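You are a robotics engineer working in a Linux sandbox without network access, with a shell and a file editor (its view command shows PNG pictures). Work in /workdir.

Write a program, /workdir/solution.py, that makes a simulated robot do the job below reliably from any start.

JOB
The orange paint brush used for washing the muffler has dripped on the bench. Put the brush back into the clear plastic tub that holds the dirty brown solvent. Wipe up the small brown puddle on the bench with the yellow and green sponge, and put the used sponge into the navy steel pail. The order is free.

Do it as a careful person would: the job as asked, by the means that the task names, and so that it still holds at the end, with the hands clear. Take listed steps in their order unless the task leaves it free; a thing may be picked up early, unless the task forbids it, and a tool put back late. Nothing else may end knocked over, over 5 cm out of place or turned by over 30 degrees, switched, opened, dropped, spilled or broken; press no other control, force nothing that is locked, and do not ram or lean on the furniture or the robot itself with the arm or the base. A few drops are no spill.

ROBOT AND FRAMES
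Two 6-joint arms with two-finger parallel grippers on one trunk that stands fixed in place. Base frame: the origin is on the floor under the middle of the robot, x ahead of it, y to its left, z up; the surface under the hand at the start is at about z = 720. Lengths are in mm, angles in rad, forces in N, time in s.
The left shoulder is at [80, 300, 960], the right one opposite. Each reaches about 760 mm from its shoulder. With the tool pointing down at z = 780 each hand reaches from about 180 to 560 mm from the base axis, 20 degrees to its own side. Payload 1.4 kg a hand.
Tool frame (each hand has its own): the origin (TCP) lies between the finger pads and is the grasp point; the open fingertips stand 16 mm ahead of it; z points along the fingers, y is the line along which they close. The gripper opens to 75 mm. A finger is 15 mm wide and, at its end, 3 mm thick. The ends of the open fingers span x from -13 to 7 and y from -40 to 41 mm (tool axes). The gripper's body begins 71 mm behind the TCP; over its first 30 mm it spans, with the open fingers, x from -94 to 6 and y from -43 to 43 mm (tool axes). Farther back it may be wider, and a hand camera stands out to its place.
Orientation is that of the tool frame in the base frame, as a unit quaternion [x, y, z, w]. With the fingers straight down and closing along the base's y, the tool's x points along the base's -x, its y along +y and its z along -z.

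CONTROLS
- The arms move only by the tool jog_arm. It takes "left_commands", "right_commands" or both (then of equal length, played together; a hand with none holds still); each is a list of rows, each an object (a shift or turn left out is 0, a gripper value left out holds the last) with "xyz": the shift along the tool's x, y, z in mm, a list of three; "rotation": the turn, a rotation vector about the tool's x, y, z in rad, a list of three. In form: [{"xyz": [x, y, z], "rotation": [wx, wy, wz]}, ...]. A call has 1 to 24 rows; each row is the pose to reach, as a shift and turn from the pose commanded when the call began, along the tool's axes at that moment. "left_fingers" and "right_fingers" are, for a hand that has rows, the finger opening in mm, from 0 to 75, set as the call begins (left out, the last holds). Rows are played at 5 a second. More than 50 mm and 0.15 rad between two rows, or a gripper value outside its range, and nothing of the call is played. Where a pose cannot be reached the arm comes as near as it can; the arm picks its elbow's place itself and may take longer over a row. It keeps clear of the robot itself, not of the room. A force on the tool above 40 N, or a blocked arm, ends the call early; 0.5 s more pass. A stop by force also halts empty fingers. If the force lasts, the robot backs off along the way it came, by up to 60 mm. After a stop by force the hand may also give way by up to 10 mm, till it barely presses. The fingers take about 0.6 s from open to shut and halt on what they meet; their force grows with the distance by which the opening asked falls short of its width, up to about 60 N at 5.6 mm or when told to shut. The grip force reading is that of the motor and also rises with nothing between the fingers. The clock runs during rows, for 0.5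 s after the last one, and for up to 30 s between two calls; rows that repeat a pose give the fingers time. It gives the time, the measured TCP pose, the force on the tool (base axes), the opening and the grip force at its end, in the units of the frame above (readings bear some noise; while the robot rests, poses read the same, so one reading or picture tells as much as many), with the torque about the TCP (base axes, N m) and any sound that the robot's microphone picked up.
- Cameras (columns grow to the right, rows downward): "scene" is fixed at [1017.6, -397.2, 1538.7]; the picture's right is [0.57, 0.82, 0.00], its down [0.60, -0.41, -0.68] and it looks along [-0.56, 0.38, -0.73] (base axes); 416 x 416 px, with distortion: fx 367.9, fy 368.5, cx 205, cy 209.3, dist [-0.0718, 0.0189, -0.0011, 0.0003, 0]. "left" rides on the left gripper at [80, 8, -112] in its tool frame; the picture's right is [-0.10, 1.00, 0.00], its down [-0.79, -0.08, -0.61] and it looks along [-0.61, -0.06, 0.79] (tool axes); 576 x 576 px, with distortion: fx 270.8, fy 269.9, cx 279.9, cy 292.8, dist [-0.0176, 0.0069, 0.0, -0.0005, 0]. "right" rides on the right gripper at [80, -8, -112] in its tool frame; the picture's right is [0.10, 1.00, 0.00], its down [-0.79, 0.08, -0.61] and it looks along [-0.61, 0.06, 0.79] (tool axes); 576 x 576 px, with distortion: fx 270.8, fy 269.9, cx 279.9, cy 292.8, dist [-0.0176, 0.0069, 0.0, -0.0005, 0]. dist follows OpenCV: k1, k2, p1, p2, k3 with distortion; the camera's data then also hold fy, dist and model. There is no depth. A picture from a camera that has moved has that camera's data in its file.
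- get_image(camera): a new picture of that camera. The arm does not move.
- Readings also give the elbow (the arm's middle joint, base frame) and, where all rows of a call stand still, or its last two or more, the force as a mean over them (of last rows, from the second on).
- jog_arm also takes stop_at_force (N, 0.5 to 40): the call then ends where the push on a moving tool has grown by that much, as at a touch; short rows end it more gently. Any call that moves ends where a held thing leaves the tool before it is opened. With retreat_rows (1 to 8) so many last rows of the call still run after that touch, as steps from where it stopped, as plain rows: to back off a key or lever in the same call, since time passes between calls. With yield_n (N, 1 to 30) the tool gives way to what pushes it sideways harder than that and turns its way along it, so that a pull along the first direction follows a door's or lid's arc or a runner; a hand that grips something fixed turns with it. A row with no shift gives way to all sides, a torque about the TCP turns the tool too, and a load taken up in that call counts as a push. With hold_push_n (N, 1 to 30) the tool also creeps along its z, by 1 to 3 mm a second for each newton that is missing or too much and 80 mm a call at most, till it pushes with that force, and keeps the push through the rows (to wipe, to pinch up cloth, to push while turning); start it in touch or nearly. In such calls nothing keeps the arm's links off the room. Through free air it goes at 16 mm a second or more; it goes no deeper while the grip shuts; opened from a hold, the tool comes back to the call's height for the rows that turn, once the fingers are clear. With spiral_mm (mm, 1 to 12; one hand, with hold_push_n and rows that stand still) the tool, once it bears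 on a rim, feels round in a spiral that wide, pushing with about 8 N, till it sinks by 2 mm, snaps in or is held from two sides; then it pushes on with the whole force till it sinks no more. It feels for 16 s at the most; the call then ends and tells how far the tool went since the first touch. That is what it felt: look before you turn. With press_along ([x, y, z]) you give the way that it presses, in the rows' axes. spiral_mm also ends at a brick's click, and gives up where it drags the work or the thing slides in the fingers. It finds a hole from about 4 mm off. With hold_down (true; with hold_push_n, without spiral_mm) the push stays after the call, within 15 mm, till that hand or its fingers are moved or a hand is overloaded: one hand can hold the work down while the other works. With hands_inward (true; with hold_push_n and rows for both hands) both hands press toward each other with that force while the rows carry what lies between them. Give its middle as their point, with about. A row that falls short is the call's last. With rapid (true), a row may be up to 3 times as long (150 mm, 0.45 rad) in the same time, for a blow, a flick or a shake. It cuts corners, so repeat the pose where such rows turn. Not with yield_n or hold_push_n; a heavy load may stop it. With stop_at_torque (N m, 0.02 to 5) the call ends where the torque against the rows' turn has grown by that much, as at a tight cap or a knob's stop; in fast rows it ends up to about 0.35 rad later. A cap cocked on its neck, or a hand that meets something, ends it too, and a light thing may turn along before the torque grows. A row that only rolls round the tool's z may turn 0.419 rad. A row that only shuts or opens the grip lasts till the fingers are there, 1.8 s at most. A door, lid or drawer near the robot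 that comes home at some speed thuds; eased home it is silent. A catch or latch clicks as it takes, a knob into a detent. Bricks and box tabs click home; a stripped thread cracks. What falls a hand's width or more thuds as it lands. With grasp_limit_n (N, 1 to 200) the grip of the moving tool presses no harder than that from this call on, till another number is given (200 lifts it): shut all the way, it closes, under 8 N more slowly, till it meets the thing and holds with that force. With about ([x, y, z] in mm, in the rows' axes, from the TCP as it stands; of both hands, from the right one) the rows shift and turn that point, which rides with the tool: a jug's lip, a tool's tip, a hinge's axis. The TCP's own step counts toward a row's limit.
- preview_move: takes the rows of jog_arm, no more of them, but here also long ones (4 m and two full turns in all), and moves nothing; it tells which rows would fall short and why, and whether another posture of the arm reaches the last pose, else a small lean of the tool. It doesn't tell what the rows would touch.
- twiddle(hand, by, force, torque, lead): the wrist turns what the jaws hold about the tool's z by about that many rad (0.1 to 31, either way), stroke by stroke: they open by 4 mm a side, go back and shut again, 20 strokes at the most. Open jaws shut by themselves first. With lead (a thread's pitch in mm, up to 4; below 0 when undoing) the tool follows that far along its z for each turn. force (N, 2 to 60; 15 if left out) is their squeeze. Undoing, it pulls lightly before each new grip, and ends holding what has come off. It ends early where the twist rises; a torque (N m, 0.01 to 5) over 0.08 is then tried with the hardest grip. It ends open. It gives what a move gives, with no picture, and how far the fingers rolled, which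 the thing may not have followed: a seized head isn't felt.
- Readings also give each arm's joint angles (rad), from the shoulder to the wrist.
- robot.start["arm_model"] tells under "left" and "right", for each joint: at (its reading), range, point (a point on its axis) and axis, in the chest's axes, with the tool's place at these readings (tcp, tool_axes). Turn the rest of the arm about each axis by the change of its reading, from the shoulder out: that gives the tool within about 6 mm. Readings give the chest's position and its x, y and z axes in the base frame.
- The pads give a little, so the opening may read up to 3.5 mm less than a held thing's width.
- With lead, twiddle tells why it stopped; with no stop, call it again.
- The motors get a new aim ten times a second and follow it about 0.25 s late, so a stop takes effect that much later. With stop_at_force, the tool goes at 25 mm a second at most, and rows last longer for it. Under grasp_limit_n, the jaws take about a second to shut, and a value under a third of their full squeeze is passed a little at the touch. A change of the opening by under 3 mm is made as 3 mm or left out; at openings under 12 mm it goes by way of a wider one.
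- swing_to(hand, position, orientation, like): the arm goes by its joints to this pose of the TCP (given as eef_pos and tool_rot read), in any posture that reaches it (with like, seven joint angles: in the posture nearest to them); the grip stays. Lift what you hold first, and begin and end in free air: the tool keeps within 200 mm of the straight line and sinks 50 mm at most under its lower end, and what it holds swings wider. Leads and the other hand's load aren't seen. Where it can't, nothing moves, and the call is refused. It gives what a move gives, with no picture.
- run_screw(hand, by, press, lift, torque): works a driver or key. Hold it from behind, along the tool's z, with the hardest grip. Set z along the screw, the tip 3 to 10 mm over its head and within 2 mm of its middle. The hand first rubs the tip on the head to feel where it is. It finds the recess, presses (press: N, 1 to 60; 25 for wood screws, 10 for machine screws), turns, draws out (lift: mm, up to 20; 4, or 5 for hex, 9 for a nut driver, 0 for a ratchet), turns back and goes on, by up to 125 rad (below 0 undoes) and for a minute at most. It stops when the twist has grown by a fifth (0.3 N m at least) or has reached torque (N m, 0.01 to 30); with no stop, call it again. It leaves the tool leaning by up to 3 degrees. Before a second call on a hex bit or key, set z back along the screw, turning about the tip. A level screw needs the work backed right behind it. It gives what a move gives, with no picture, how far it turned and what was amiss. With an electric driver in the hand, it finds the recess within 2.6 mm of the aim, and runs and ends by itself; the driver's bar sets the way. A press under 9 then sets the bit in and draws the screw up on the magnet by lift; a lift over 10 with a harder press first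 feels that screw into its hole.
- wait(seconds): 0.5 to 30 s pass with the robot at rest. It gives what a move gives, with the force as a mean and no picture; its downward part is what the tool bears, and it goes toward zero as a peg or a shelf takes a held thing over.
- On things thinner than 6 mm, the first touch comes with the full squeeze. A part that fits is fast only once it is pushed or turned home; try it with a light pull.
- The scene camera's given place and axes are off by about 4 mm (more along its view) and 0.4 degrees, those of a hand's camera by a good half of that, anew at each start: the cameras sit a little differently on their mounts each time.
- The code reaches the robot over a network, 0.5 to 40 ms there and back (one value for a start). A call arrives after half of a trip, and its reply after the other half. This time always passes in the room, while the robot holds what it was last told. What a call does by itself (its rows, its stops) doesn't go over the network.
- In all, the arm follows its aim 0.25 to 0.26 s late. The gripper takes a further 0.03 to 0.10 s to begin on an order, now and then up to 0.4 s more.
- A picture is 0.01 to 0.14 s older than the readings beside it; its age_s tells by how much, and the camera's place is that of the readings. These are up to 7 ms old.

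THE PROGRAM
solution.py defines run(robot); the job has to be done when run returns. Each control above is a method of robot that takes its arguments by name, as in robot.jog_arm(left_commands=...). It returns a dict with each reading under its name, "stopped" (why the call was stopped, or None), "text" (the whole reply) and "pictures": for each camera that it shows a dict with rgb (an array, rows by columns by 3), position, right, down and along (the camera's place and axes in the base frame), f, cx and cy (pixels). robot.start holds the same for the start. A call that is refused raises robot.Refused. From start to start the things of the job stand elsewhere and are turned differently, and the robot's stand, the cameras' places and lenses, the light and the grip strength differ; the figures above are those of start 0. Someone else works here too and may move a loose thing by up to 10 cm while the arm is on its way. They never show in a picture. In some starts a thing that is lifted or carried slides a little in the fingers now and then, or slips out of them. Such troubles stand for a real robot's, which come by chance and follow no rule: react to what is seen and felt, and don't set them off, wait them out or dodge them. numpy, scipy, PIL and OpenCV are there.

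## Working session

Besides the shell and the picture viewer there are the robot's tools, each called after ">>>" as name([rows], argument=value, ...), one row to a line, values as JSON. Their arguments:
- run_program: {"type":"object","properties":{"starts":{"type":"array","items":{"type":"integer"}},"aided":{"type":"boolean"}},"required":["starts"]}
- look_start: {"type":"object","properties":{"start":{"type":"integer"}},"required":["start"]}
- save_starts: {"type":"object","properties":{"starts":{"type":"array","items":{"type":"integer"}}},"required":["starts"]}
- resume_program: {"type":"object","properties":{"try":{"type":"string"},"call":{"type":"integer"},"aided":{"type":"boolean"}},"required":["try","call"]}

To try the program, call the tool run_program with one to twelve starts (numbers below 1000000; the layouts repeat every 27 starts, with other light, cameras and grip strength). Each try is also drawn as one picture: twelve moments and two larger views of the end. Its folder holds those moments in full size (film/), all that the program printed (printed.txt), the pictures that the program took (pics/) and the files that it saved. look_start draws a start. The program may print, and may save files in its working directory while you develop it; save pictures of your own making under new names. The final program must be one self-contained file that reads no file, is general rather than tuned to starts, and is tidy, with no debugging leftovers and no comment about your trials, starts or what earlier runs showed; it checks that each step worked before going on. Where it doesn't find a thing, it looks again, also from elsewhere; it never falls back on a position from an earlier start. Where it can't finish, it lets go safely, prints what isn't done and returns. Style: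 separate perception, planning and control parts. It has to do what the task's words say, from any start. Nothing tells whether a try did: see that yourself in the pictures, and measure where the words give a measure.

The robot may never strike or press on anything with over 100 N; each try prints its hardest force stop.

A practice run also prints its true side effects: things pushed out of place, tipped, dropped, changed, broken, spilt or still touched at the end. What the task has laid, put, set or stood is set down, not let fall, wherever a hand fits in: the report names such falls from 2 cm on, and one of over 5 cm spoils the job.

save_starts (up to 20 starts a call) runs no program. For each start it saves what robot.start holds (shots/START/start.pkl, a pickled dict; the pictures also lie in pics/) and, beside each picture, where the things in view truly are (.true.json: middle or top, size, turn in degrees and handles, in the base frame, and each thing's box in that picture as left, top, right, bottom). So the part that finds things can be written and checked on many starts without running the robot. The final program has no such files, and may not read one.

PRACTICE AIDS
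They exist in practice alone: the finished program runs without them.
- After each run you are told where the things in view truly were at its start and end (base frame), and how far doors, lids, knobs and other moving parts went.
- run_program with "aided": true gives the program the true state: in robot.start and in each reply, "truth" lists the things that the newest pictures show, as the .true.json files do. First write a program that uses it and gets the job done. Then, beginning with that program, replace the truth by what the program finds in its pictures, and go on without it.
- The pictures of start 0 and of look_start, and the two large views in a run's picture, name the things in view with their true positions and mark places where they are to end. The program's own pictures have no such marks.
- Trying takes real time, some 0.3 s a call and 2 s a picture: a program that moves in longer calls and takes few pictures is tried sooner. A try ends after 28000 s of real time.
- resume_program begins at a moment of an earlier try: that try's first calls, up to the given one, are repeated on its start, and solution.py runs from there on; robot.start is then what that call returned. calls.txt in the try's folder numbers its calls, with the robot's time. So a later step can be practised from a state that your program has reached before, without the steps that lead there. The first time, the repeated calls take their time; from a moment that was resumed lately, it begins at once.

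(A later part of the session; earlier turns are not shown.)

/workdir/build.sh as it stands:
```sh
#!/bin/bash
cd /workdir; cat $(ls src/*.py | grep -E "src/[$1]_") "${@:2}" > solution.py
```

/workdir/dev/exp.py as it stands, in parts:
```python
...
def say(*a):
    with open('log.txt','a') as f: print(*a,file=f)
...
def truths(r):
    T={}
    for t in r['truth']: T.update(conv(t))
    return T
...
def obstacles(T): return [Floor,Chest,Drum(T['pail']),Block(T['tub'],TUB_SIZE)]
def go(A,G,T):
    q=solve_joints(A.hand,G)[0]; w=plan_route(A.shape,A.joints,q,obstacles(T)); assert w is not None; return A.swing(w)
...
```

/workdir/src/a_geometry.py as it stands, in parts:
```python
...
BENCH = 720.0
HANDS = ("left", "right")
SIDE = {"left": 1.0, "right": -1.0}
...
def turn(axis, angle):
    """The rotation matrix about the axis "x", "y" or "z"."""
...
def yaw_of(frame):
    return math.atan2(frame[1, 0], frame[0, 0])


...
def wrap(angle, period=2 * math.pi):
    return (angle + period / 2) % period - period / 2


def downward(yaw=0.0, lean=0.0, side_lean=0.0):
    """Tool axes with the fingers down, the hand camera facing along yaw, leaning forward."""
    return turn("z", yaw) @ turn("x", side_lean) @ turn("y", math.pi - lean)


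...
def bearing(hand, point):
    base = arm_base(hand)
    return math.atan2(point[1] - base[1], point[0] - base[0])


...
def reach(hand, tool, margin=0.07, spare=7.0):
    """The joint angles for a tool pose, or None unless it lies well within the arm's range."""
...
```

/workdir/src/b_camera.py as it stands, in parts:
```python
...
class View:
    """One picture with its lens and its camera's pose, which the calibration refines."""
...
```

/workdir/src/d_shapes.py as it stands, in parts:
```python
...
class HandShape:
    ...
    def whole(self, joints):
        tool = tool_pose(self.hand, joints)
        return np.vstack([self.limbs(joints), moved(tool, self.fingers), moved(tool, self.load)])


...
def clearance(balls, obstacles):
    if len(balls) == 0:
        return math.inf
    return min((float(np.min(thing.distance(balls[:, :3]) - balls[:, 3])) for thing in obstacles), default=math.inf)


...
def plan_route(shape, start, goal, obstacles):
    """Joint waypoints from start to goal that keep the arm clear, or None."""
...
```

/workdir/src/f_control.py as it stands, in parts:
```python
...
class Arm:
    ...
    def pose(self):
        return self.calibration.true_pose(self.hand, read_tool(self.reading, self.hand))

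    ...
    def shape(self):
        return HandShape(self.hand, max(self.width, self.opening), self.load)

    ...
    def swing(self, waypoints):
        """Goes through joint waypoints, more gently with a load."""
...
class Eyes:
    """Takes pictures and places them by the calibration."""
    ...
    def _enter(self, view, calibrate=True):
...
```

View /workdir/start0/pics/000_scene.png

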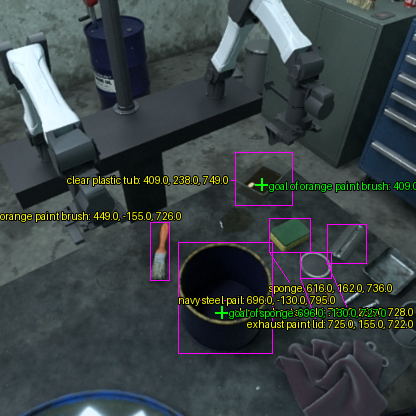

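```bash
cd /workdir && cat dev/mosaic.py dev/tcal.py tabl.py; python3 tabl.py; cat shots/0/pics/000_scene.true.json | head -c 3500
```

```text
import sys; sys.path.insert(0,'dev'); sys.path.insert(0,'.'); from common import *; exec(load('ab'))
from cam import handmask; from mont import mont
rp=lambda r,h: pose(r[h+'_eef_pos'],Rotation.from_quat(r[h+'_tool_rot']).as_matrix())
ims=[]
for s in (0,3,9):
    run=f'runs/005_start{s}'
    L=pickle.load(open(run+'/log.pkl','rb')); st=pickle.load(open(run+'/start.pkl','rb'))
    mounts={h:inverse(rp(st,h))@View(h,st['pictures'][h]).given for h in HANDS}
    cal=Calibration(mounts); cal.add(View('scene',st['pictures']['scene']))
    for l in L:
        v=View(l['cam'],l['pic']); v.open=handmask()//255; v.joints=solve_joints(v.camera,v.given@inverse(mounts[v.camera]))[0]; cal.add(v)
    cal.solve()
    sh=Sheet((230,830,-300,400),1.0); P=sh.points(BENCH); St=[]
    for v in cal.views[1:]:
        t=np.log(v.sample(v.rgb,P).astype(np.float32)+4); m=v.sees(P)&(v.footprint(P)<2.5)
        t-=np.median(t[m&(sh.x>350)&(sh.y<250)],axis=0); t[~m]=np.nan; St.append(t)
    import warnings; warnings.simplefilter('ignore')
    M=np.nan_to_num(np.nanmedian(St,axis=0))
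    im=np.clip(np.exp(M)*110,0,255).astype(np.uint8)
    ch=np.clip(128+(M-M.mean(2,keepdims=True))*700,0,255).astype(np.uint8)
    for I in (im,ch):
        T=truth(s)
        for n,sz in (('sponge',SPONGE_SIZE),('brush',BRUSH_SIZE)):
            c=sh.to_cells(apply(T[n],np.array([[1,1,0],[1,-1,0],[-1,-1,0],[-1,1,0]])*sz/2)); cv2.polylines(I,[c.round().astype(np.int32)],True,(255,0,255),1)
        for x in range(300,830,100): cv2.putText(I,str(x),(x-230,12),0,.4,(255,255,0)); I[:20,x-230]=255
        for y in range(-200,400,100): cv2.putText(I,str(y),(0,y+300),0,.4,(255,255,0)); I[y+300,:20]=255
    ims.append((im,ch))
mont([a for a,b in ims]+[b for a,b in ims],3,'v/a.png')
import sys,pickle,time
exec(open('src/a_geometry.py').read()+open('src/b_camera.py').read())
sys.path.insert(0,'dev'); from cam import handmask
np.set_printoptions(precision=2,suppress=True,linewidth=200)
rp=lambda r,h: pose(r[h+'_eef_pos'],Rotation.from_quat(r[h+'_tool_rot']).as_matrix())
for run in sys.argv[1:]:
    L=pickle.load(open(run+'/log.pkl','rb')); st=pickle.load(open(run+'/start.pkl','rb')); O=pickle.load(open(run+'/ba.pkl','rb'))
    mounts={h:inverse(rp(st,h))@View(h,st['pictures'][h]).given for h in HANDS}
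    for sel in ([0,2,3,4,15,17,18,20],range(30)):
        cal=Calibration(mounts); t=time.time()
        cal.add(View('scene',st['pictures']['scene']))
        for i in sel:
            l=L[i]; v=View(l['cam'],l['pic']); v.open=handmask()//255; v.joints=solve_joints(v.camera,v.given@inverse(mounts[v.camera]))[0]; cal.add(v)
        t1=time.time(); cal.solve()
        print(run,len(cal.pairs),'t %.1f %.1f'%(t1-t,time.time()-t1))
        for h in HANDS:
            e=cal.errors[cal.SLOTS[h]]
            D=np.array([(cal.true_pose(h,T)@cal.camera_mount(h)@inverse(mounts[h]))[:3,3]-Tt[:3,3] for hh,T,Tt,c,_ in O if hh==h])
            print('  ',h,np.degrees(e[:6]),e[6:9],np.degrees(e[9:]),'vs BA mean',D.mean(0),'sd',D.std(0))
        print('   scene',cal.errors[24:27],np.degrees(cal.errors[27:]))
import json,pickle,glob,os
for s in range(40):
    p=f'shots/{s}/pics/000_scene.true.json'
    if not os.path.exists(p): continue
    t=json.load(open(p))['things']
    d=pickle.load(open(f'shots/{s}/start.pkl','rb'))
    print('==',s,'cam',d['pictures']['scene']['position'],d['pictures']['scene']['f'],d['pictures']['scene']['rgb'].shape,d['pictures']['left']['f'],'L',d['left_eef_pos'],'chest',d['chest position'])
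    for x in t:
        print('   ',x['name'],x['centre'],x.get('size'),x.get('yaw'),x.get('foot_top_z'),x.get('corners',''),x.get('top_z',''))
== 0 cam [1017.6 -397.2 1538.7] 367.9 (416, 416, 3) 270.8 L [397.4, 297.7, 884.5] chest [0.0, 0.0, 960.0]
    orange paint brush [449.0, -155.0, 726.0] [187.0, 28.0, 12.0] -38.0 [720.0, 733.0]  
    clear plastic tub [409.0, 238.0, 749.0] [106.0, 169.0, 58.0] 17.0 [720.0, 778.0]  
    sponge [616.0, 162.0, 736.0] None None None [[648.0, 205.0, 737.0], [588.0, 208.0, 723.0], [584.0, 119.0, 723.0], [644.0, 116.0, 723.0]] 752.0
    navy steel pail [696.0, -130.0, 795.0] [190.0, 190.0, 150.0] -110.0 [720.0, 870.0]  
    chrome heat shield [725.0, 285.0, 728.0] [147.0, 59.0, 17.0] -76.0 [720.0, 737.0]  
    exhaust paint lid [725.0, 155.0, 722.0] [80.0, 78.0, 5.0] -90.0 [720.0, 725.0]  
== 1 cam [1208.5   -3.8 1392.5] 412.0 (416, 416, 3) 270.8 L [399.4, 303.0, 885.5] chest [0.0, -0.0, 960.0]
    orange paint brush [363.0, -188.0, 726.0] [187.0, 28.0, 12.0] 158.0 [720.0, 733.0]  
    clear plastic tub [406.0, 250.0, 749.0] [106.0, 169.0, 58.0] -82.0 [720.0, 778.0]  
    sponge [578.0, 42.0, 736.0] None None None [[608.0, -3.0, 723.0], [608.0, 87.0, 723.0], [548.0, 87.0, 723.0], [548.0, -3.0, 737.0]] 752.0
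    navy steel pail [609.0, -158.0, 795.0] [190.0, 190.0, 150.0] 126.0 [720.0, 870.0]  
    chrome heat shield [675.0, 235.0, 728.0] [147.0, 59.0, 17.0] -76.0 [720.0, 737.0]  
    exhaust paint lid [675.0, 105.0, 722.0] [80.0, 78.0, 5.0] -90.0 [720.0, 725.0]  
    steel parts tray [810.0, 245.0, 734.0] [130.0, 100.0, 28.0] -88.0 [720.0, 748.0]  
== 2 cam [1131.7 -342.4 1389.5] 451.0 (416, 416, 3) 270.8 L [396.8, 299.7, 884.7] chest [-0.1, -0.1, 960.0]
    orange paint brush [411.0, -172.0, 726.0] [187.0, 28.0, 12.0] -146.0 [720.0, 733.0]  
    clear plastic tub [526.0, 257.0, 749.0] [106.0, 169.0, 58.0] 26.0 [720.0, 778.0]  
    sponge [654.0, -6.0, 736.0] None None None [[708.0, -8.0, 723.0], [635.0, 44.0, 723.0], [600.0, -4.0, 723.0], [673.0, -56.0, 737.0]] 752.0
    navy steel pail [627.0, -194.0, 795.0] [190.0, 190.0, 150.0] -4.0 [720.0, 870.0]  
    chrome heat shield [725.0, 235.0, 728.0] [147.0, 59.0, 17.0] -76.0 [720.0, 737.0]  
    exhaust paint lid [725.0, 105.0, 722.0] [80.0, 78.0, 5.0] -90.0 [720.0, 725.0]  
== 3 cam [1400.9  244.9 1774.9] 517.9 (416, 416, 3) 270.8 L [397.7, 299.5, 885.3] chest [0.1, 0.1, 959.8]
    orange paint brush [471.0, -221.0, 726.0] [187.0, 28.0, 12.0] -15.0 [720.0, 733.0]  
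    clear plastic tub [529.0, 255.0, 749.0] [106.0, 169.0, 58.0] 58.0 [720.0, 778.0]  
    sponge [657.0, 58.0, 736.0] None None None [[706.0, 36.0, 723.0], [696.0, 95.0, 723.0], [608.0, 81.0, 737.0], [618.0, 21.0, 723.0]] 752.0
    navy steel pail [746.0, -108.0, 795.0] [190.0, 190.0, 150.0] -172.0 [720.0, 870.0]  
    chrome heat shield [775.0, 235.0, 728.0] [147.0, 59.0, 17.0] -76.0 [720.0, 737.0]  
== 4 cam [1046.8 -317.2 1620.4] 361.6 (416, 416, 3) 270.8 L [397.8, 298.8, 885.0] chest [0.1, 0.1, 960.1]
    orange paint brush [463.0, -213.0, 726.0] [187.0, 28.0, 12.0] 127.0 [720.0, 733.0]  
    clear plastic tub [511.0, 185.0, 749.0] [106.0, 169.0, 58.0] 110.0 [720.0, 778.0]  
    sponge [685.0, 56.0, 736.0] None None None [[729.0, 25.0, 723.0], [697.0, 108.0, 723.0], [641.0, 87.0, 723.0], [673.0, 4.0, 749.0]] 752.0
    navy steel pail [785.0, -157.0, 795.0] [190.0, 190.0, 150.0] 175.0 [720.0, 870.0]  
    chrome heat shield [775.0, 235.0, 728.0] [147.0, 59.0, 17.0] -76.0 [720.0, 737.0]  
== 5 cam [1052.9 -116.6 1599.6] 414.6 (416, 416, 3) 270.8 L [399.3, 298.6, 893.9] chest [-0.1, 0.1, 959.9]
    orange paint brush [425.0, -291.0, 726.0] [187.0, 28.0, 12.0] 167.0 [720.0, 733.0]  
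    clear plastic tub [389.0, 253.0, 749.0] [106.0, 169.0, 58.0] 134.0 [720.0, 778.0]  
    sponge [612.0, 57.0, 736.0] None None None [[662.0, 37.0, 723.0], [611.0, 111.0, 723.0], [562.0, 77.0, 723.0], [612.0, 3.0, 737.0]] 752.0
    navy steel pail [642.0, -186.0, 795.0] [190.0, 190.0, 150.0] -98.0 [720.0, 870.0]  
    chrome heat shield [725.0, 235.0, 728.0] [147.0, 59.0, 17.0] -76.0 [720.0, 737.0]  
    exhaust paint lid [725.0, 105.0, 722.0] [80.0, 78.0, 5.0] -90.0 [720.0, 725.0]  
== 6 cam [1165.2  -26.  1491.8] 462.1 (416, 416, 3) 270.8 L [397.2, 299.7, 885.3] chest [-0.0, 0.0, 960.0]
    orange paint brush [386.0, -253.0, 726.0] [187.0, 28.0, 12.0] 46.0 [720.0, 733.0]  
    clear plastic tub [450.0, 240.0, 749.0] [106.0, 169.0, 58.0] 33.0 [720.0, 778.0]  
    sponge [608.0, 155.0, 736.0] None None None [[649.0, 190.0, 723.0], [591.0, 206.0, 737.0], [567.0, 120.0, 749.0], [625.0, 104.0, 723.0]] 752.0
    navy steel pail [685.0, -108.0, 795.0] [190.0, 190.0, 150.0] -159.0 [720.0, 870.0]  
    chrome heat shield [725.0, 235.0, 728.0] [147.0, 59.0, 17.0] -76.0 [720.0, 737.0]  
    exhaust paint lid [725.0, 105.0, 722.0] [80.0, 78.0, 5.0] -90.0 [720.0, 725.0]  
== 7 cam [ 967.3  541.3 1513.4] 403.1 (416, 416, 3) 270.8 L [396.6, 300.9, 885.0] chest [-0.1, -0.1, 960.0]
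    orange paint brush [386.0, -115.0, 726.0] [187.0, 28.0, 12.0] 1.0 [720.0, 733.0]  
    clear plastic tub [462.0, 259.0, 749.0] [106.0, 169.0, 58.0] -14.0 [720.0, 778.0]  
    sponge [576.0, 59.0, 736.0] None None None [[622.0, 87.0, 723.0], [533.0, 91.0, 723.0], [530.0, 31.0, 723.0], [619.0, 27.0, 737.0]] 752.0
    navy steel pail [632.0, -188.0, 795.0] [190.0, 190.0, 150.0] 51.0 [720.0, 870.0]  
    chrome heat shield [675.0, 235.0, 728.0] [147.0, 59.0, 17.0] -76.0 [720.0, 737.0]  
    exhaust paint lid [675.0, 105.0, 722.0] [80.0, 78.0, 5.0] -90.0 [720.0, 725.0]  
    steel parts tray [810.0, 245.0, 734.0] [130.0, 100.0, 28.0] -88.0 [720.0, 748.0]  
== 8 cam [ 844.2  457.  1564.7] 420.3 (416, 416, 3) 270.8 L [394.2, 299.4, 890.0] chest [-0.0, -0.1, 960.0]
    orange paint brush [390.0, -185.0, 726.0] [187.0, 28.0, 12.0] 122.0 [720.0, 733.0]  
    clear plastic tub [414.0, 203.0, 749.0] [106.0, 169.0, 58.0] -144.0 [720.0, 778.0]  
    sponge [591.0, 74.0, 736.0] None None None [[628.0, 113.0, 749.0], [569.0, 123.0, 723.0], [554.0, 35.0, 723.0], [613.0, 25.0, 737.0]] 752.0
    navy steel pail [588.0, -176.0, 795.0] [190.0, 190.0, 150.0] 77.0 [720.0, 870.0]  
    chrome heat shield [725.0, 235.0, 728.0] [147.0, 59.0, 17.0] -76.0 [720.0, 737.0]  
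    exhaust paint lid [725.0, 105.0, 722.0] [80.0, 78.0, 5.0] -90.0 [720.0, 725.0]  
== 9 cam [ 919.9  222.3 1621.7] 354.8 (416, 416, 3) 270.8 L [397.6, 300.8, 885.4] chest [0.1, 0.1, 959.9]
    orange paint brush [371.0, -296.0, 726.0] [187.0, 28.0, 12.0] 116.0 [720.0, 733.0]  
    clear plastic tub [406.0, 208.0, 749.0] [106.0, 169.0, 58.0] 22.0 [720.0, 778.0]  
    sponge [614.0, 64.0, 736.0] None None None [[668.0, 65.0, 723.0], [634.0, 114.0, 723.0], [560.0, 64.0, 737.0], [594.0, 14.0, 723.0]] 752.0
    navy steel pail [590.0, -191.0, 795.0] [190.0, 190.0, 150.0] 63.0 [720.0, 870.0]  
    chrome heat shield [725.0, 235.0, 728.0] [147.0, 59.0, 17.0] -76.0 [720.0, 737.0]  
    exhaust paint lid [725.0, 105.0, 722.0] [80.0, 78.0, 5.0] -90.0 [720.0, 725.0]  
== 10 cam [ 856.   597.1 1501.1] 411.1 (416, 416, 3) 270.8 L [397.4, 299.8, 885.6] chest [0.0, -0.0, 960.1]
    orange paint brush [471.0, -209.0, 726.0] [187.0, 28.0, 12.0] -19.0 [720.0, 733.0]  
    clear plastic tub [487.0, 195.0, 749.0] [106.0, 169.0, 58.0] 14.0 [720.0, 778.0]  
    sponge [669.0, 197.0, 736.0] None None None [[707.0, 236.0, 723.0], [648.0, 246.0, 737.0], [631.0, 158.0, 749.0], [690.0, 148.0, 737.0]] 752.0
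    navy steel pail [740.0, -135.0, 795.0] [190.0, 190.0, 150.0] 163.0 [720.0, 870.0]  
    chrome heat shield [775.0, 235.0, 728.0] [147.0, 59.0, 17.0] -76.0 [720.0, 737.0]  
== 11 cam [1099.    20.9 1410.5] 444.5 (416, 416, 3) 270.8 L [398.0, 302.9, 885.3] chest [0.0, 0.1, 960.1]
    orange paint brush [338.0, -131.0, 726.0] [187.0, 28.0, 12.0] 66.0 [720.0, 733.0]  
    clear plastic tub [414.0, 176.0, 749.0] [106.0, 169.0, 58.0] 113.0 [720.0, 778.0]  
    sponge [587.0, 83.0, 736.0] None None None [[631.0, 52.0, 723.0], [632.0, 112.0, 737.0], [543.0, 114.0, 749.0], [542.0, 54.0, 737.0]] 752.0
    navy steel pail [534.0, -155.0, 795.0] [190.0, 190.0, 150.0] -108.0 [720.0, 870.0]  
    chrome heat shield [675.0, 235.0, 728.0] [147.0, 59.0, 17.0] -76.0 [720.0, 737.0]  
    exhaust paint lid [675.0, 105.0, 722.0] [80.0, 78.0, 5.0] -90.0 [720.0, 725.0]  
    steel parts tray [810.0, 245.0, 734.0] [130.0, 100.0, 28.0] -88.0 [720.0, 748.0]  
== 12 cam [1070.4   26.4 1579.6] 421.4 (416, 416, 3) 270.8 L [393.2, 300.7, 889.7] chest [0.0, -0.1, 960.0]
    orange paint brush [422.0, -129.0, 726.0] [187.0, 28.0, 12.0] -107.0 [720.0, 733.0]  
    clear plastic tub [392.0, 266.0, 749.0] [106.0, 169.0, 58.0] -17.0 [720.0, 778.0]  
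    sponge [525.0, 222.0, 736.0] None None None [[565.0, 186.0, 737.0], [543.0, 273.0, 723.0], [485.0, 258.0, 737.0], [507.0, 171.0, 749.0]] 752.0
    navy steel pail [688.0, -73.0, 795.0] [190.0, 190.0, 150.0] -8.0 [720.0, 870.0]  
    chrome heat shield [725.0, 285.0, 728.0] [147.0, 59.0, 17.0] -76.0 [720.0, 737.0]  
    exhaust paint lid [725.0, 155.0, 722.0] [80.0, 78.0, 5.0] -90.0 [720.0, 725.0]  
== 13 cam [1039.9  -32.8 1652. ] 442.9 (416, 416, 3) 270.8 L [398.8, 296.7, 885.6] chest [0.2, 0.1, 960.0]
    orange paint brush [427.0, -370.0, 726.0] [187.0, 28.0, 12.0] 125.0 [720.0, 733.0]  
    clear plastic tub [482.0, 181.0, 749.0] [106.0, 169.0, 58.0] -19.0 [720.0, 778.0]  
    sponge [620.0, 121.0, 736.0] None None None [[664.0, 90.0, 723.0], [632.0, 173.0, 723.0], [576.0, 152.0, 723.0], [608.0, 69.0, 749.0]] 752.0
    navy steel pail [662.0, -205.0, 795.0] [190.0, 190.0, 150.0] -20.0 [720.0, 870.0]  
    chrome heat shield [725.0, 185.0, 728.0] [147.0, 59.0, 17.0] -76.0 [720.0, 737.0]  
    exhaust paint lid [725.0, 55.0, 722.0] [80.0, 78.0, 5.0] -90.0 [720.0, 725.0]  
== 14 cam [ 884.1  299.7 1650.4] 376.6 (416, 416, 3) 270.8 L [395.0, 299.4, 889.2] chest [0.0, 0.1, 960.2]
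    orange paint brush [411.0, -120.0, 726.0] [187.0, 28.0, 12.0] 163.0 [720.0, 733.0]  
    clear plastic tub [535.0, 270.0, 749.0] [106.0, 169.0, 58.0] -99.0 [720.0, 778.0]  
    sponge [635.0, 114.0, 736.0] None None None [[679.0, 145.0, 749.0], [624.0, 167.0, 723.0], [591.0, 83.0, 723.0], [646.0, 61.0, 737.0]] 752.0
    navy steel pail [661.0, -108.0, 795.0] [190.0, 190.0, 150.0] 76.0 [720.0, 870.0]  
    chrome heat shield [725.0, 285.0, 728.0] [147.0, 59.0, 17.0] -76.0 [720.0, 737.0]  
    exhaust paint lid [725.0, 155.0, 722.0] [80.0, 78.0, 5.0] -90.0 [720.0, 725.0]  
== 15 cam [1064.9 -713.4 1459.1] 403.8 (416, 416, 3) 270.8 L [397.9, 297.4, 885.3] chest [0.0, 0.0, 959.8]
    orange paint brush [472.0, -306.0, 726.0] [187.0, 28.0, 12.0] 148.0 [720.0, 733.0]  
    clear plastic tub [475.0, 232.0, 749.0] [106.0, 169.0, 58.0] 143.0 [720.0, 778.0]  
    sponge [623.0, 127.0, 736.0] None None None [[657.0, 85.0, 737.0], [649.0, 174.0, 749.0], [589.0, 169.0, 737.0], [597.0, 80.0, 723.0]] 752.0
    navy steel pail [729.0, -107.0, 795.0] [190.0, 190.0, 150.0] 29.0 [720.0, 870.0]  
    chrome heat shield [775.0, 235.0, 728.0] [147.0, 59.0, 17.0] -76.0 [720.0, 737.0]  
== 16 cam [1003.5  -38.6 1547. ] 455.2 (416, 416, 3) 270.8 L [398.3, 302.6, 884.7] chest [0.3, -0.0, 959.9]
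    orange paint brush [305.0, -137.0, 726.0] [187.0, 28.0, 12.0] -91.0 [720.0, 733.0]  
    clear plastic tub [353.0, 209.0, 749.0] [106.0, 169.0, 58.0] 116.0 [720.0, 778.0]  
    sponge [546.0, 131.0, 736.0] None None None [[600.0, 136.0, 723.0], [520.0, 178.0, 723.0], [492.0, 126.0, 737.0], [572.0, 84.0, 749.0]] 752.0
< truncated lines 173-198 >
....0, 728.0] [147.0, 59.0, 17.0] -76.0 [720.0, 737.0]  
    exhaust paint lid [725.0, 105.0, 722.0] [80.0, 78.0, 5.0] -90.0 [720.0, 725.0]  
== 20 cam [1083.9 -302.5 1601.5] 373.3 (416, 416, 3) 270.8 L [395.5, 299.7, 885.2] chest [-0.0, 0.0, 960.0]
    orange paint brush [377.0, -312.0, 726.0] [187.0, 28.0, 12.0] 104.0 [720.0, 733.0]  
    clear plastic tub [396.0, 187.0, 749.0] [106.0, 169.0, 58.0] -31.0 [720.0, 778.0]  
    sponge [591.0, 80.0, 736.0] None None None [[643.0, 66.0, 723.0], [584.0, 133.0, 749.0], [539.0, 94.0, 723.0], [598.0, 27.0, 723.0]] 752.0
    navy steel pail [686.0, -225.0, 795.0] [190.0, 190.0, 150.0] -124.0 [720.0, 870.0]  
    chrome heat shield [725.0, 185.0, 728.0] [147.0, 59.0, 17.0] -76.0 [720.0, 737.0]  
    exhaust paint lid [725.0, 55.0, 722.0] [80.0, 78.0, 5.0] -90.0 [720.0, 725.0]  
== 21 cam [ 945.3  558.3 1526.4] 417.1 (416, 416, 3) 270.8 L [396.8, 301.6, 884.8] chest [-0.2, -0.1, 960.0]
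    orange paint brush [489.0, -264.0, 726.0] [187.0, 28.0, 12.0] -137.0 [720.0, 733.0]  
    clear plastic tub [514.0, 218.0, 749.0] [106.0, 169.0, 58.0] 71.0 [720.0, 778.0]  
    sponge [625.0, 4.0, 736.0] None None None [[664.0, 41.0, 749.0], [606.0, 54.0, 737.0], [586.0, -33.0, 723.0], [644.0, -46.0, 737.0]] 752.0
    navy steel pail [716.0, -202.0, 795.0] [190.0, 190.0, 150.0] -129.0 [720.0, 870.0]  
    chrome heat shield [725.0, 185.0, 728.0] [147.0, 59.0, 17.0] -76.0 [720.0, 737.0]  
    exhaust paint lid [725.0, 55.0, 722.0] [80.0, 78.0, 5.0] -90.0 [720.0, 725.0]  
== 22 cam [1041.7 -457.6 1396.8] 426.7 (416, 416, 3) 270.8 L [397.2, 302.9, 884.7] chest [0.0, 0.1, 960.0]
    orange paint brush [373.0, -66.0, 726.0] [187.0, 28.0, 12.0] -109.0 [720.0, 733.0]  
    clear plastic tub [450.0, 243.0, 749.0] [106.0, 169.0, 58.0] 166.0 [720.0, 778.0]  
    sponge [618.0, 262.0, 736.0] None None None [[664.0, 291.0, 723.0], [574.0, 293.0, 723.0], [572.0, 233.0, 723.0], [662.0, 231.0, 737.0]] 752.0
    navy steel pail [674.0, -144.0, 795.0] [190.0, 190.0, 150.0] -2.0 [720.0, 870.0]  
    chrome heat shield [725.0, 285.0, 728.0] [147.0, 59.0, 17.0] -76.0 [720.0, 737.0]  
    exhaust paint lid [725.0, 155.0, 722.0] [80.0, 78.0, 5.0] -90.0 [720.0, 725.0]  
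== 23 cam [ 944.9 -504.8 1652.4] 337.4 (416, 416, 3) 270.8 L [397.7, 297.8, 884.8] chest [0.1, -0.0, 959.9]
    orange paint brush [471.0, -197.0, 726.0] [187.0, 28.0, 12.0] 57.0 [720.0, 733.0]  
    clear plastic tub [482.0, 211.0, 749.0] [106.0, 169.0, 58.0] -65.0 [720.0, 778.0]  
    sponge [679.0, 8.0, 736.0] None None None [[716.0, -31.0, 723.0], [701.0, 57.0, 737.0], [642.0, 47.0, 723.0], [657.0, -41.0, 723.0]] 752.0
    navy steel pail [766.0, -256.0, 795.0] [190.0, 190.0, 150.0] -80.0 [720.0, 870.0]  
    chrome heat shield [775.0, 185.0, 728.0] [147.0, 59.0, 17.0] -76.0 [720.0, 737.0]  
== 24 cam [1170.8 -696.5 1737.6] 517.9 (416, 416, 3) 270.8 L [393.6, 300.5, 890.7] chest [0.1, 0.0, 960.1]
    orange paint brush [281.0, -92.0, 726.0] [187.0, 28.0, 12.0] -91.0 [720.0, 733.0]  
    clear plastic tub [345.0, 199.0, 749.0] [106.0, 169.0, 58.0] -123.0 [720.0, 778.0]  
    sponge [547.0, 123.0, 736.0] None None None [[599.0, 138.0, 723.0], [552.0, 177.0, 737.0], [495.0, 108.0, 749.0], [541.0, 69.0, 723.0]] 752.0
    navy steel pail [649.0, -183.0, 795.0] [190.0, 190.0, 150.0] 153.0 [720.0, 870.0]  
    chrome heat shield [675.0, 185.0, 728.0] [147.0, 59.0, 17.0] -76.0 [720.0, 737.0]  
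    exhaust paint lid [675.0, 55.0, 722.0] [80.0, 78.0, 5.0] -90.0 [720.0, 725.0]  
== 25 cam [ 857.6 -468.7 1551.2] 385.9 (416, 416, 3) 270.8 L [398.3, 301.0, 884.6] chest [0.1, 0.1, 959.8]
    orange paint brush [401.0, -32.0, 726.0] [187.0, 28.0, 12.0] -87.0 [720.0, 733.0]  
    clear plastic tub [520.0, 303.0, 749.0] [106.0, 169.0, 58.0] -31.0 [720.0, 778.0]  
    sponge [621.0, 123.0, 736.0] None None None [[675.0, 122.0, 723.0], [602.0, 173.0, 723.0], [567.0, 124.0, 723.0], [640.0, 73.0, 737.0]] 752.0
    navy steel pail [631.0, -118.0, 795.0] [190.0, 190.0, 150.0] -155.0 [720.0, 870.0]  
    chrome heat shield [725.0, 285.0, 728.0] [147.0, 59.0, 17.0] -76.0 [720.0, 737.0]  
    exhaust paint lid [725.0, 155.0, 722.0] [80.0, 78.0, 5.0] -90.0 [720.0, 725.0]  
== 26 cam [1115.1  333.8 1473.1] 354.6 (416, 416, 3) 270.8 L [397.5, 300.4, 885.3] chest [0.0, 0.1, 960.2]
    orange paint brush [378.0, -260.0, 726.0] [187.0, 28.0, 12.0] 117.0 [720.0, 733.0]  
    clear plastic tub [403.0, 261.0, 749.0] [106.0, 169.0, 58.0] 67.0 [720.0, 778.0]  
    sponge [611.0, 215.0, 736.0] None None None [[649.0, 177.0, 737.0], [631.0, 265.0, 749.0], [573.0, 253.0, 723.0], [591.0, 165.0, 723.0]] 752.0
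    navy steel pail [705.0, -123.0, 795.0] [190.0, 190.0, 150.0] -107.0 [720.0, 870.0]  
    chrome heat shield [725.0, 235.0, 728.0] [147.0, 59.0, 17.0] -76.0 [720.0, 737.0]  
    exhaust paint lid [725.0, 105.0, 722.0] [80.0, 78.0, 5.0] -90.0 [720.0, 725.0]  
== 27 cam [ 972.3 -473.9 1517.9] 377.6 (416, 416, 3) 270.8 L [397.6, 301.4, 884.8] chest [0.0, 0.2, 959.9]
    orange paint brush [449.0, -155.0, 726.0] [187.0, 28.0, 12.0] -38.0 [720.0, 733.0]  
    clear plastic tub [409.0, 238.0, 749.0] [106.0, 169.0, 58.0] 17.0 [720.0, 778.0]  
    sponge [616.0, 162.0, 736.0] None None None [[648.0, 205.0, 737.0], [588.0, 208.0, 723.0], [584.0, 119.0, 723.0], [644.0, 116.0, 723.0]] 752.0
    navy steel pail [696.0, -130.0, 795.0] [190.0, 190.0, 150.0] -110.0 [720.0, 870.0]  
    chrome heat shield [725.0, 285.0, 728.0] [147.0, 59.0, 17.0] -76.0 [720.0, 737.0]  
    exhaust paint lid [725.0, 155.0, 722.0] [80.0, 78.0, 5.0] -90.0 [720.0, 725.0]  
== 28 cam [1124.  -296.7 1428.4] 435.0 (416, 416, 3) 270.8 L [399.7, 299.5, 885.5] chest [-0.2, 0.0, 960.0]
    orange paint brush [363.0, -188.0, 726.0] [187.0, 28.0, 12.0] 158.0 [720.0, 733.0]  
    clear plastic tub [406.0, 250.0, 749.0] [106.0, 169.0, 58.0] -82.0 [720.0, 778.0]  
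    sponge [578.0, 42.0, 736.0] None None None [[608.0, -3.0, 723.0], [608.0, 87.0, 723.0], [548.0, 87.0, 723.0], [548.0, -3.0, 737.0]] 752.0
    navy steel pail [609.0, -158.0, 795.0] [190.0, 190.0, 150.0] 126.0 [720.0, 870.0]  
    chrome heat shield [675.0, 235.0, 728.0] [147.0, 59.0, 17.0] -76.0 [720.0, 737.0]  
    exhaust paint lid [675.0, 105.0, 722.0] [80.0, 78.0, 5.0] -90.0 [720.0, 725.0]  
    steel parts tray [810.0, 245.0, 734.0] [130.0, 100.0, 28.0] -88.0 [720.0, 748.0]  
== 29 cam [1221.4   82.8 1391. ] 377.5 (416, 416, 3) 270.8 L [397.8, 300.1, 885.3] chest [0.1, -0.1, 960.0]
    orange paint brush [411.0, -172.0, 726.0] [187.0, 28.0, 12.0] -146.0 [720.0, 733.0]  
    clear plastic tub [526.0, 257.0, 749.0] [106.0, 169.0, 58.0] 26.0 [720.0, 778.0]  
    sponge [654.0, -6.0, 736.0] None None None [[708.0, -8.0, 723.0], [635.0, 44.0, 723.0], [600.0, -4.0, 723.0], [673.0, -56.0, 737.0]] 752.0
    navy steel pail [627.0, -194.0, 795.0] [190.0, 190.0, 150.0] -4.0 [720.0, 870.0]  
    chrome heat shield [725.0, 235.0, 728.0] [147.0, 59.0, 17.0] -76.0 [720.0, 737.0]  
    exhaust paint lid [725.0, 105.0, 722.0] [80.0, 78.0, 5.0] -90.0 [720.0, 725.0]  
== 30 cam [ 847.1 -362.6 1659.6] 338.8 (416, 416, 3) 270.8 L [397.9, 300.5, 885.9] chest [0.0, -0.1, 960.1]
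    orange paint brush [471.0, -221.0, 726.0] [187.0, 28.0, 12.0] -15.0 [720.0, 733.0]  
    clear plastic tub [529.0, 255.0, 749.0] [106.0, 169.0, 58.0] 58.0 [720.0, 778.0]  
    sponge [657.0, 58.0, 736.0] None None None [[706.0, 36.0, 723.0], [696.0, 95.0, 723.0], [608.0, 81.0, 737.0], [618.0, 21.0, 723.0]] 752.0
    navy steel pail [746.0, -108.0, 795.0] [190.0, 190.0, 150.0] -172.0 [720.0, 870.0]  
    chrome heat shield [775.0, 235.0, 728.0] [147.0, 59.0, 17.0] -76.0 [720.0, 737.0]  
== 31 cam [1204.5  226.7 1511.8] 396.4 (416, 416, 3) 270.8 L [398.1, 297.5, 885.7] chest [0.0, -0.2, 960.1]
    orange paint brush [463.0, -213.0, 726.0] [187.0, 28.0, 12.0] 127.0 [720.0, 733.0]  
    clear plastic tub [511.0, 185.0, 749.0] [106.0, 169.0, 58.0] 110.0 [720.0, 778.0]  
    sponge [685.0, 56.0, 736.0] None None None [[729.0, 25.0, 723.0], [697.0, 108.0, 723.0], [641.0, 87.0, 723.0], [673.0, 4.0, 749.0]] 752.0
    navy steel pail [785.0, -157.0, 795.0] [190.0, 190.0, 150.0] 175.0 [720.0, 870.0]  
    chrome heat shield [775.0, 235.0, 728.0] [147.0, 59.0, 17.0] -76.0 [720.0, 737.0]  
== 32 cam [ 873.7 -564.3 1488.4] 375.1 (416, 416, 3) 270.8 L [398.7, 300.6, 892.7] chest [-0.0, -0.0, 959.9]
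    orange paint brush [425.0, -291.0, 726.0] [187.0, 28.0, 12.0] 167.0 [720.0, 733.0]  
    clear plastic tub [389.0, 253.0, 749.0] [106.0, 169.0, 58.0] 134.0 [720.0, 778.0]  
    sponge [612.0, 57.0, 736.0] None None None [[662.0, 37.0, 723.0], [611.0, 111.0, 723.0], [562.0, 77.0, 723.0], [612.0, 3.0, 737.0]] 752.0
    navy steel pail [642.0, -186.0, 795.0] [190.0, 190.0, 150.0] -98.0 [720.0, 870.0]  
    chrome heat shield [725.0, 235.0, 728.0] [147.0, 59.0, 17.0] -76.0 [720.0, 737.0]  
    exhaust paint lid [725.0, 105.0, 722.0] [80.0, 78.0, 5.0] -90.0 [720.0, 725.0]  
== 33 cam [ 963.5  583.9 1391.3] 374.3 (416, 416, 3) 270.8 L [397.4, 300.7, 885.3] chest [-0.0, 0.1, 959.9]
    orange paint brush [386.0, -253.0, 726.0] [187.0, 28.0, 12.0] 46.0 [720.0, 733.0]  
    clear plastic tub [450.0, 240.0, 749.0] [106.0, 169.0, 58.0] 33.0 [720.0, 778.0]  
    sponge [608.0, 155.0, 736.0] None None None [[649.0, 190.0, 723.0], [591.0, 206.0, 737.0], [567.0, 120.0, 749.0], [625.0, 104.0, 723.0]] 752.0
    navy steel pail [685.0, -108.0, 795.0] [190.0, 190.0, 150.0] -159.0 [720.0, 870.0]  
    chrome heat shield [725.0, 235.0, 728.0] [147.0, 59.0, 17.0] -76.0 [720.0, 737.0]  
    exhaust paint lid [725.0, 105.0, 722.0] [80.0, 78.0, 5.0] -90.0 [720.0, 725.0]  
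== 34 cam [ 9.9420e+02 -8.0000e-01  1.7051e+03] 412.9 (416, 416, 3) 270.8 L [396.4, 302.7, 885.1] chest [0.0, -0.1, 959.9]
    orange paint brush [386.0, -115.0, 726.0] [187.0, 28.0, 12.0] 1.0 [720.0, 733.0]  
    clear plastic tub [462.0, 259.0, 749.0] [106.0, 169.0, 58.0] -14.0 [720.0, 778.0]  
    sponge [576.0, 59.0, 736.0] None None None [[622.0, 87.0, 723.0], [533.0, 91.0, 723.0], [530.0, 31.0, 723.0], [619.0, 27.0, 737.0]] 752.0
    navy steel pail [632.0, -188.0, 795.0] [190.0, 190.0, 150.0] 51.0 [720.0, 870.0]  
    chrome heat shield [675.0, 235.0, 728.0] [147.0, 59.0, 17.0] -76.0 [720.0, 737.0]  
    exhaust paint lid [675.0, 105.0, 722.0] [80.0, 78.0, 5.0] -90.0 [720.0, 725.0]  
    steel parts tray [810.0, 245.0, 734.0] [130.0, 100.0, 28.0] -88.0 [720.0, 748.0]  
== 35 cam [ 968.4  424.8 1483.4] 370.1 (416, 416, 3) 270.8 L [393.3, 300.5, 889.1] chest [0.1, 0.0, 960.0]
    orange paint brush [390.0, -185.0, 726.0] [187.0, 28.0, 12.0] 122.0 [720.0, 733.0]  
    clear plastic tub [414.0, 203.0, 749.0] [106.0, 169.0, 58.0] -144.0 [720.0, 778.0]  
    sponge [591.0, 74.0, 736.0] None None None [[628.0, 113.0, 749.0], [569.0, 123.0, 723.0], [554.0, 35.0, 723.0], [613.0, 25.0, 737.0]] 752.0
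    navy steel pail [588.0, -176.0, 795.0] [190.0, 190.0, 150.0] 77.0 [720.0, 870.0]  
    chrome heat shield [725.0, 235.0, 728.0] [147.0, 59.0, 17.0] -76.0 [720.0, 737.0]  
    exhaust paint lid [725.0, 105.0, 722.0] [80.0, 78.0, 5.0] -90.0 [720.0, 725.0]  
== 36 cam [1091.3 -160.3 1498.4] 455.0 (416, 416, 3) 270.8 L [397.4, 300.9, 885.4] chest [0.0, -0.1, 960.0]
    orange paint brush [371.0, -296.0, 726.0] [187.0, 28.0, 12.0] 116.0 [720.0, 733.0]  
    clear plastic tub [406.0, 208.0, 749.0] [106.0, 169.0, 58.0] 22.0 [720.0, 778.0]  
    sponge [614.0, 64.0, 736.0] None None None [[668.0, 65.0, 723.0], [634.0, 114.0, 723.0], [560.0, 64.0, 737.0], [594.0, 14.0, 723.0]] 752.0
    navy steel pail [590.0, -191.0, 795.0] [190.0, 190.0, 150.0] 63.0 [720.0, 870.0]  
    chrome heat shield [725.0, 235.0, 728.0] [147.0, 59.0, 17.0] -76.0 [720.0, 737.0]  
    exhaust paint lid [725.0, 105.0, 722.0] [80.0, 78.0, 5.0] -90.0 [720.0, 725.0]  
== 37 cam [ 811.6  421.4 1669.5] 356.9 (416, 416, 3) 270.8 L [396.9, 299.7, 885.3] chest [0.1, -0.1, 959.9]
    orange paint brush [471.0, -209.0, 726.0] [187.0, 28.0, 12.0] -19.0 [720.0, 733.0]  
    clear plastic tub [487.0, 195.0, 749.0] [106.0, 169.0, 58.0] 14.0 [720.0, 778.0]  
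    sponge [669.0, 197.0, 736.0] None None None [[707.0, 236.0, 723.0], [648.0, 246.0, 737.0], [631.0, 158.0, 749.0], [690.0, 148.0, 737.0]] 752.0
    navy steel pail [740.0, -135.0, 795.0] [190.0, 190.0, 150.0] 163.0 [720.0, 870.0]  
    chrome heat shield [775.0, 235.0, 728.0] [147.0, 59.0, 17.0] -76.0 [720.0, 737.0]  
== 38 cam [1003.9  404.4 1369.4] 398.1 (416, 416, 3) 270.8 L [398.4, 300.3, 885.5] chest [0.0, 0.1, 960.0]
    orange paint brush [338.0, -131.0, 726.0] [187.0, 28.0, 12.0] 66.0 [720.0, 733.0]  
    clear plastic tub [414.0, 176.0, 749.0] [106.0, 169.0, 58.0] 113.0 [720.0, 778.0]  
    sponge [587.0, 83.0, 736.0] None None None [[631.0, 52.0, 723.0], [632.0, 112.0, 737.0], [543.0, 114.0, 749.0], [542.0, 54.0, 737.0]] 752.0
    navy steel pail [534.0, -155.0, 795.0] [190.0, 190.0, 150.0] -108.0 [720.0, 870.0]  
    chrome heat shield [675.0, 235.0, 728.0] [147.0, 59.0, 17.0] -76.0 [720.0, 737.0]  
    exhaust paint lid [675.0, 105.0, 722.0] [80.0, 78.0, 5.0] -90.0 [720.0, 725.0]  
    steel parts tray [810.0, 245.0, 734.0] [130.0, 100.0, 28.0] -88.0 [720.0, 748.0]  
== 39 cam [ 947.3  609.6 1381.8] 365.5 (416, 416, 3) 270.8 L [394.0, 298.2, 890.6] chest [0.0, -0.1, 960.0]
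    orange paint brush [422.0, -129.0, 726.0] [187.0, 28.0, 12.0] -107.0 [720.0, 733.0]  
    clear plastic tub [392.0, 266.0, 749.0] [106.0, 169.0, 58.0] -17.0 [720.0, 778.0]  
    sponge [525.0, 222.0, 736.0] None None None [[565.0, 186.0, 737.0], [543.0, 273.0, 723.0], [485.0, 258.0, 737.0], [507.0, 171.0, 749.0]] 752.0
    navy steel pail [688.0, -73.0, 795.0] [190.0, 190.0, 150.0] -8.0 [720.0, 870.0]  
    chrome heat shield [725.0, 285.0, 728.0] [147.0, 59.0, 17.0] -76.0 [720.0, 737.0]  
    exhaust paint lid [725.0, 155.0, 722.0] [80.0, 78.0, 5.0] -90.0 [720.0, 725.0]  
{"time_s": 0.0, "things": [{"name": "orange paint brush", "centre": [449.0, -155.0, 726.0], "size": [187.0, 28.0, 12.0], "yaw": -38.0, "tilt": 0, "foot_top_z": [720.0, 733.0], "box": [150, 222, 169, 280]}, {"name": "clear plastic tub", "centre": [409.0, 238.0, 749.0], "size": [106.0, 169.0, 58.0], "yaw": 17.0, "tilt": 0, "foot_top_z": [720.0, 778.0], "box": [235, 152, 292, 205]}, {"name": "sponge", "centre": [616.0, 162.0, 736.0], "corners": [[648.0, 205.0, 737.0], [588.0, 208.0, 723.0], [584.0, 119.0, 723.0], [644.0, 116.0, 723.0]], "top_z": 752.0, "box": [269, 218, 310, 252]}, {"name": "navy steel pail", "centre": [696.0, -130.0, 795.0], "size": [190.0, 190.0, 150.0], "yaw": -110.0, "tilt": 0, "foot_top_z": [720.0, 870.0], "box": [178, 242, 272, 353]}, {"name": "chrome heat shield", "centre": [725.0, 285.0, 728.0], "size": [147.0, 59.0, 17.0], "yaw": -76.0, "tilt": 0, "foot_top_z": [720.0, 737.0], "box": [327, 224, 366, 263]}, {"name": "exhaust paint lid", "centre": [725.0, 155.0, 722.0], "size": [80.0, 78.0, 5.0], "yaw": -90.0, "tilt": 0, "foot_top_z": [720.0, 725.0], "box": [300, 252, 331, 278]}]}
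```

```bash
cd /workdir && cat > dev/e6.py <<'EOF'
def run(robot):
    T=truths(robot.start); E=Eyes(robot); V=list(E.first); tags=['scene','homeL','homeR']
    for v in V: v.tool=None
    def look(h,tag):
        r=robot.get_image(camera=h); v=E._enter(View(h,r['pictures'][h])); v.truth=r['truth']; v.tool=E.arms[h].pose if h in HANDS else None; V.append(v); tags.append(tag); T.update(truths(r))
    def aim(h,p,height,yaw=None,back=0):
        b=bearing(h,p)
        for lean in range(0,60,5):
            d=np.array([math.cos(b),math.sin(b),0])
            R=turn('z',b)@turn('y',-np.radians(lean))@downward(0 if yaw is None else wrap(yaw-b,np.pi))
            G=pose(np.array([p[0],p[1],BENCH+height])-d*back,R); q=reach(h,G)
            if q is not None and clearance(E.arms[h].shape.whole(q),obstacles(T))>20: return G
    for h in HANDS:
        A=E.arms[h]; s=SIDE[h]
        for k,(p,yaw,lean) in enumerate((((400,190*s,930),-1.0*s,0.1),((440,60*s,950),0.5*s,0.25),((380,60*s,930),-0.3*s,0.1))):
            G=pose(p,downward(yaw,lean))
            if reach(h,G) is None: G=pose(p,turn('z',bearing(h,p))@turn('y',-0.25)@downward(yaw-bearing(h,p)))
            go(A,G,T); look(h,h[0]+str(k))
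        L=[('sponge',80,True,20),('tub',130,True,0)] if h=='left' else [('brush',70,True,0),('pail',215,False,110)]
        for n,ht,y,back in L:
            G=aim(h,T[n][:3,3],ht,yaw_of(T[n]) if y else None,back)
            if G is None: G=aim(h,T[n][:3,3],ht+40,None,back+50)
            if G is None: say('no pose',n); continue
            go(A,G,T); look(h,n)
        A.swing(plan_route(A.shape,A.joints,A.home,obstacles(T)))
    look('scene','scene2')
    C=E.calibration
    pickle.dump(dict(views=[v.__dict__ for v in V],tags=tags,truth0=robot.start['truth'],errors=C.errors,pairs=C.pairs,cal=[V.index(v) for v in C.views]),open('views.pkl','wb'))
EOF
./build.sh abdf dev/exp.py dev/e6.py; df -h /workdir | tail -1
```

```text
/dev/vda        252G  1.8G   80G   3% /
```

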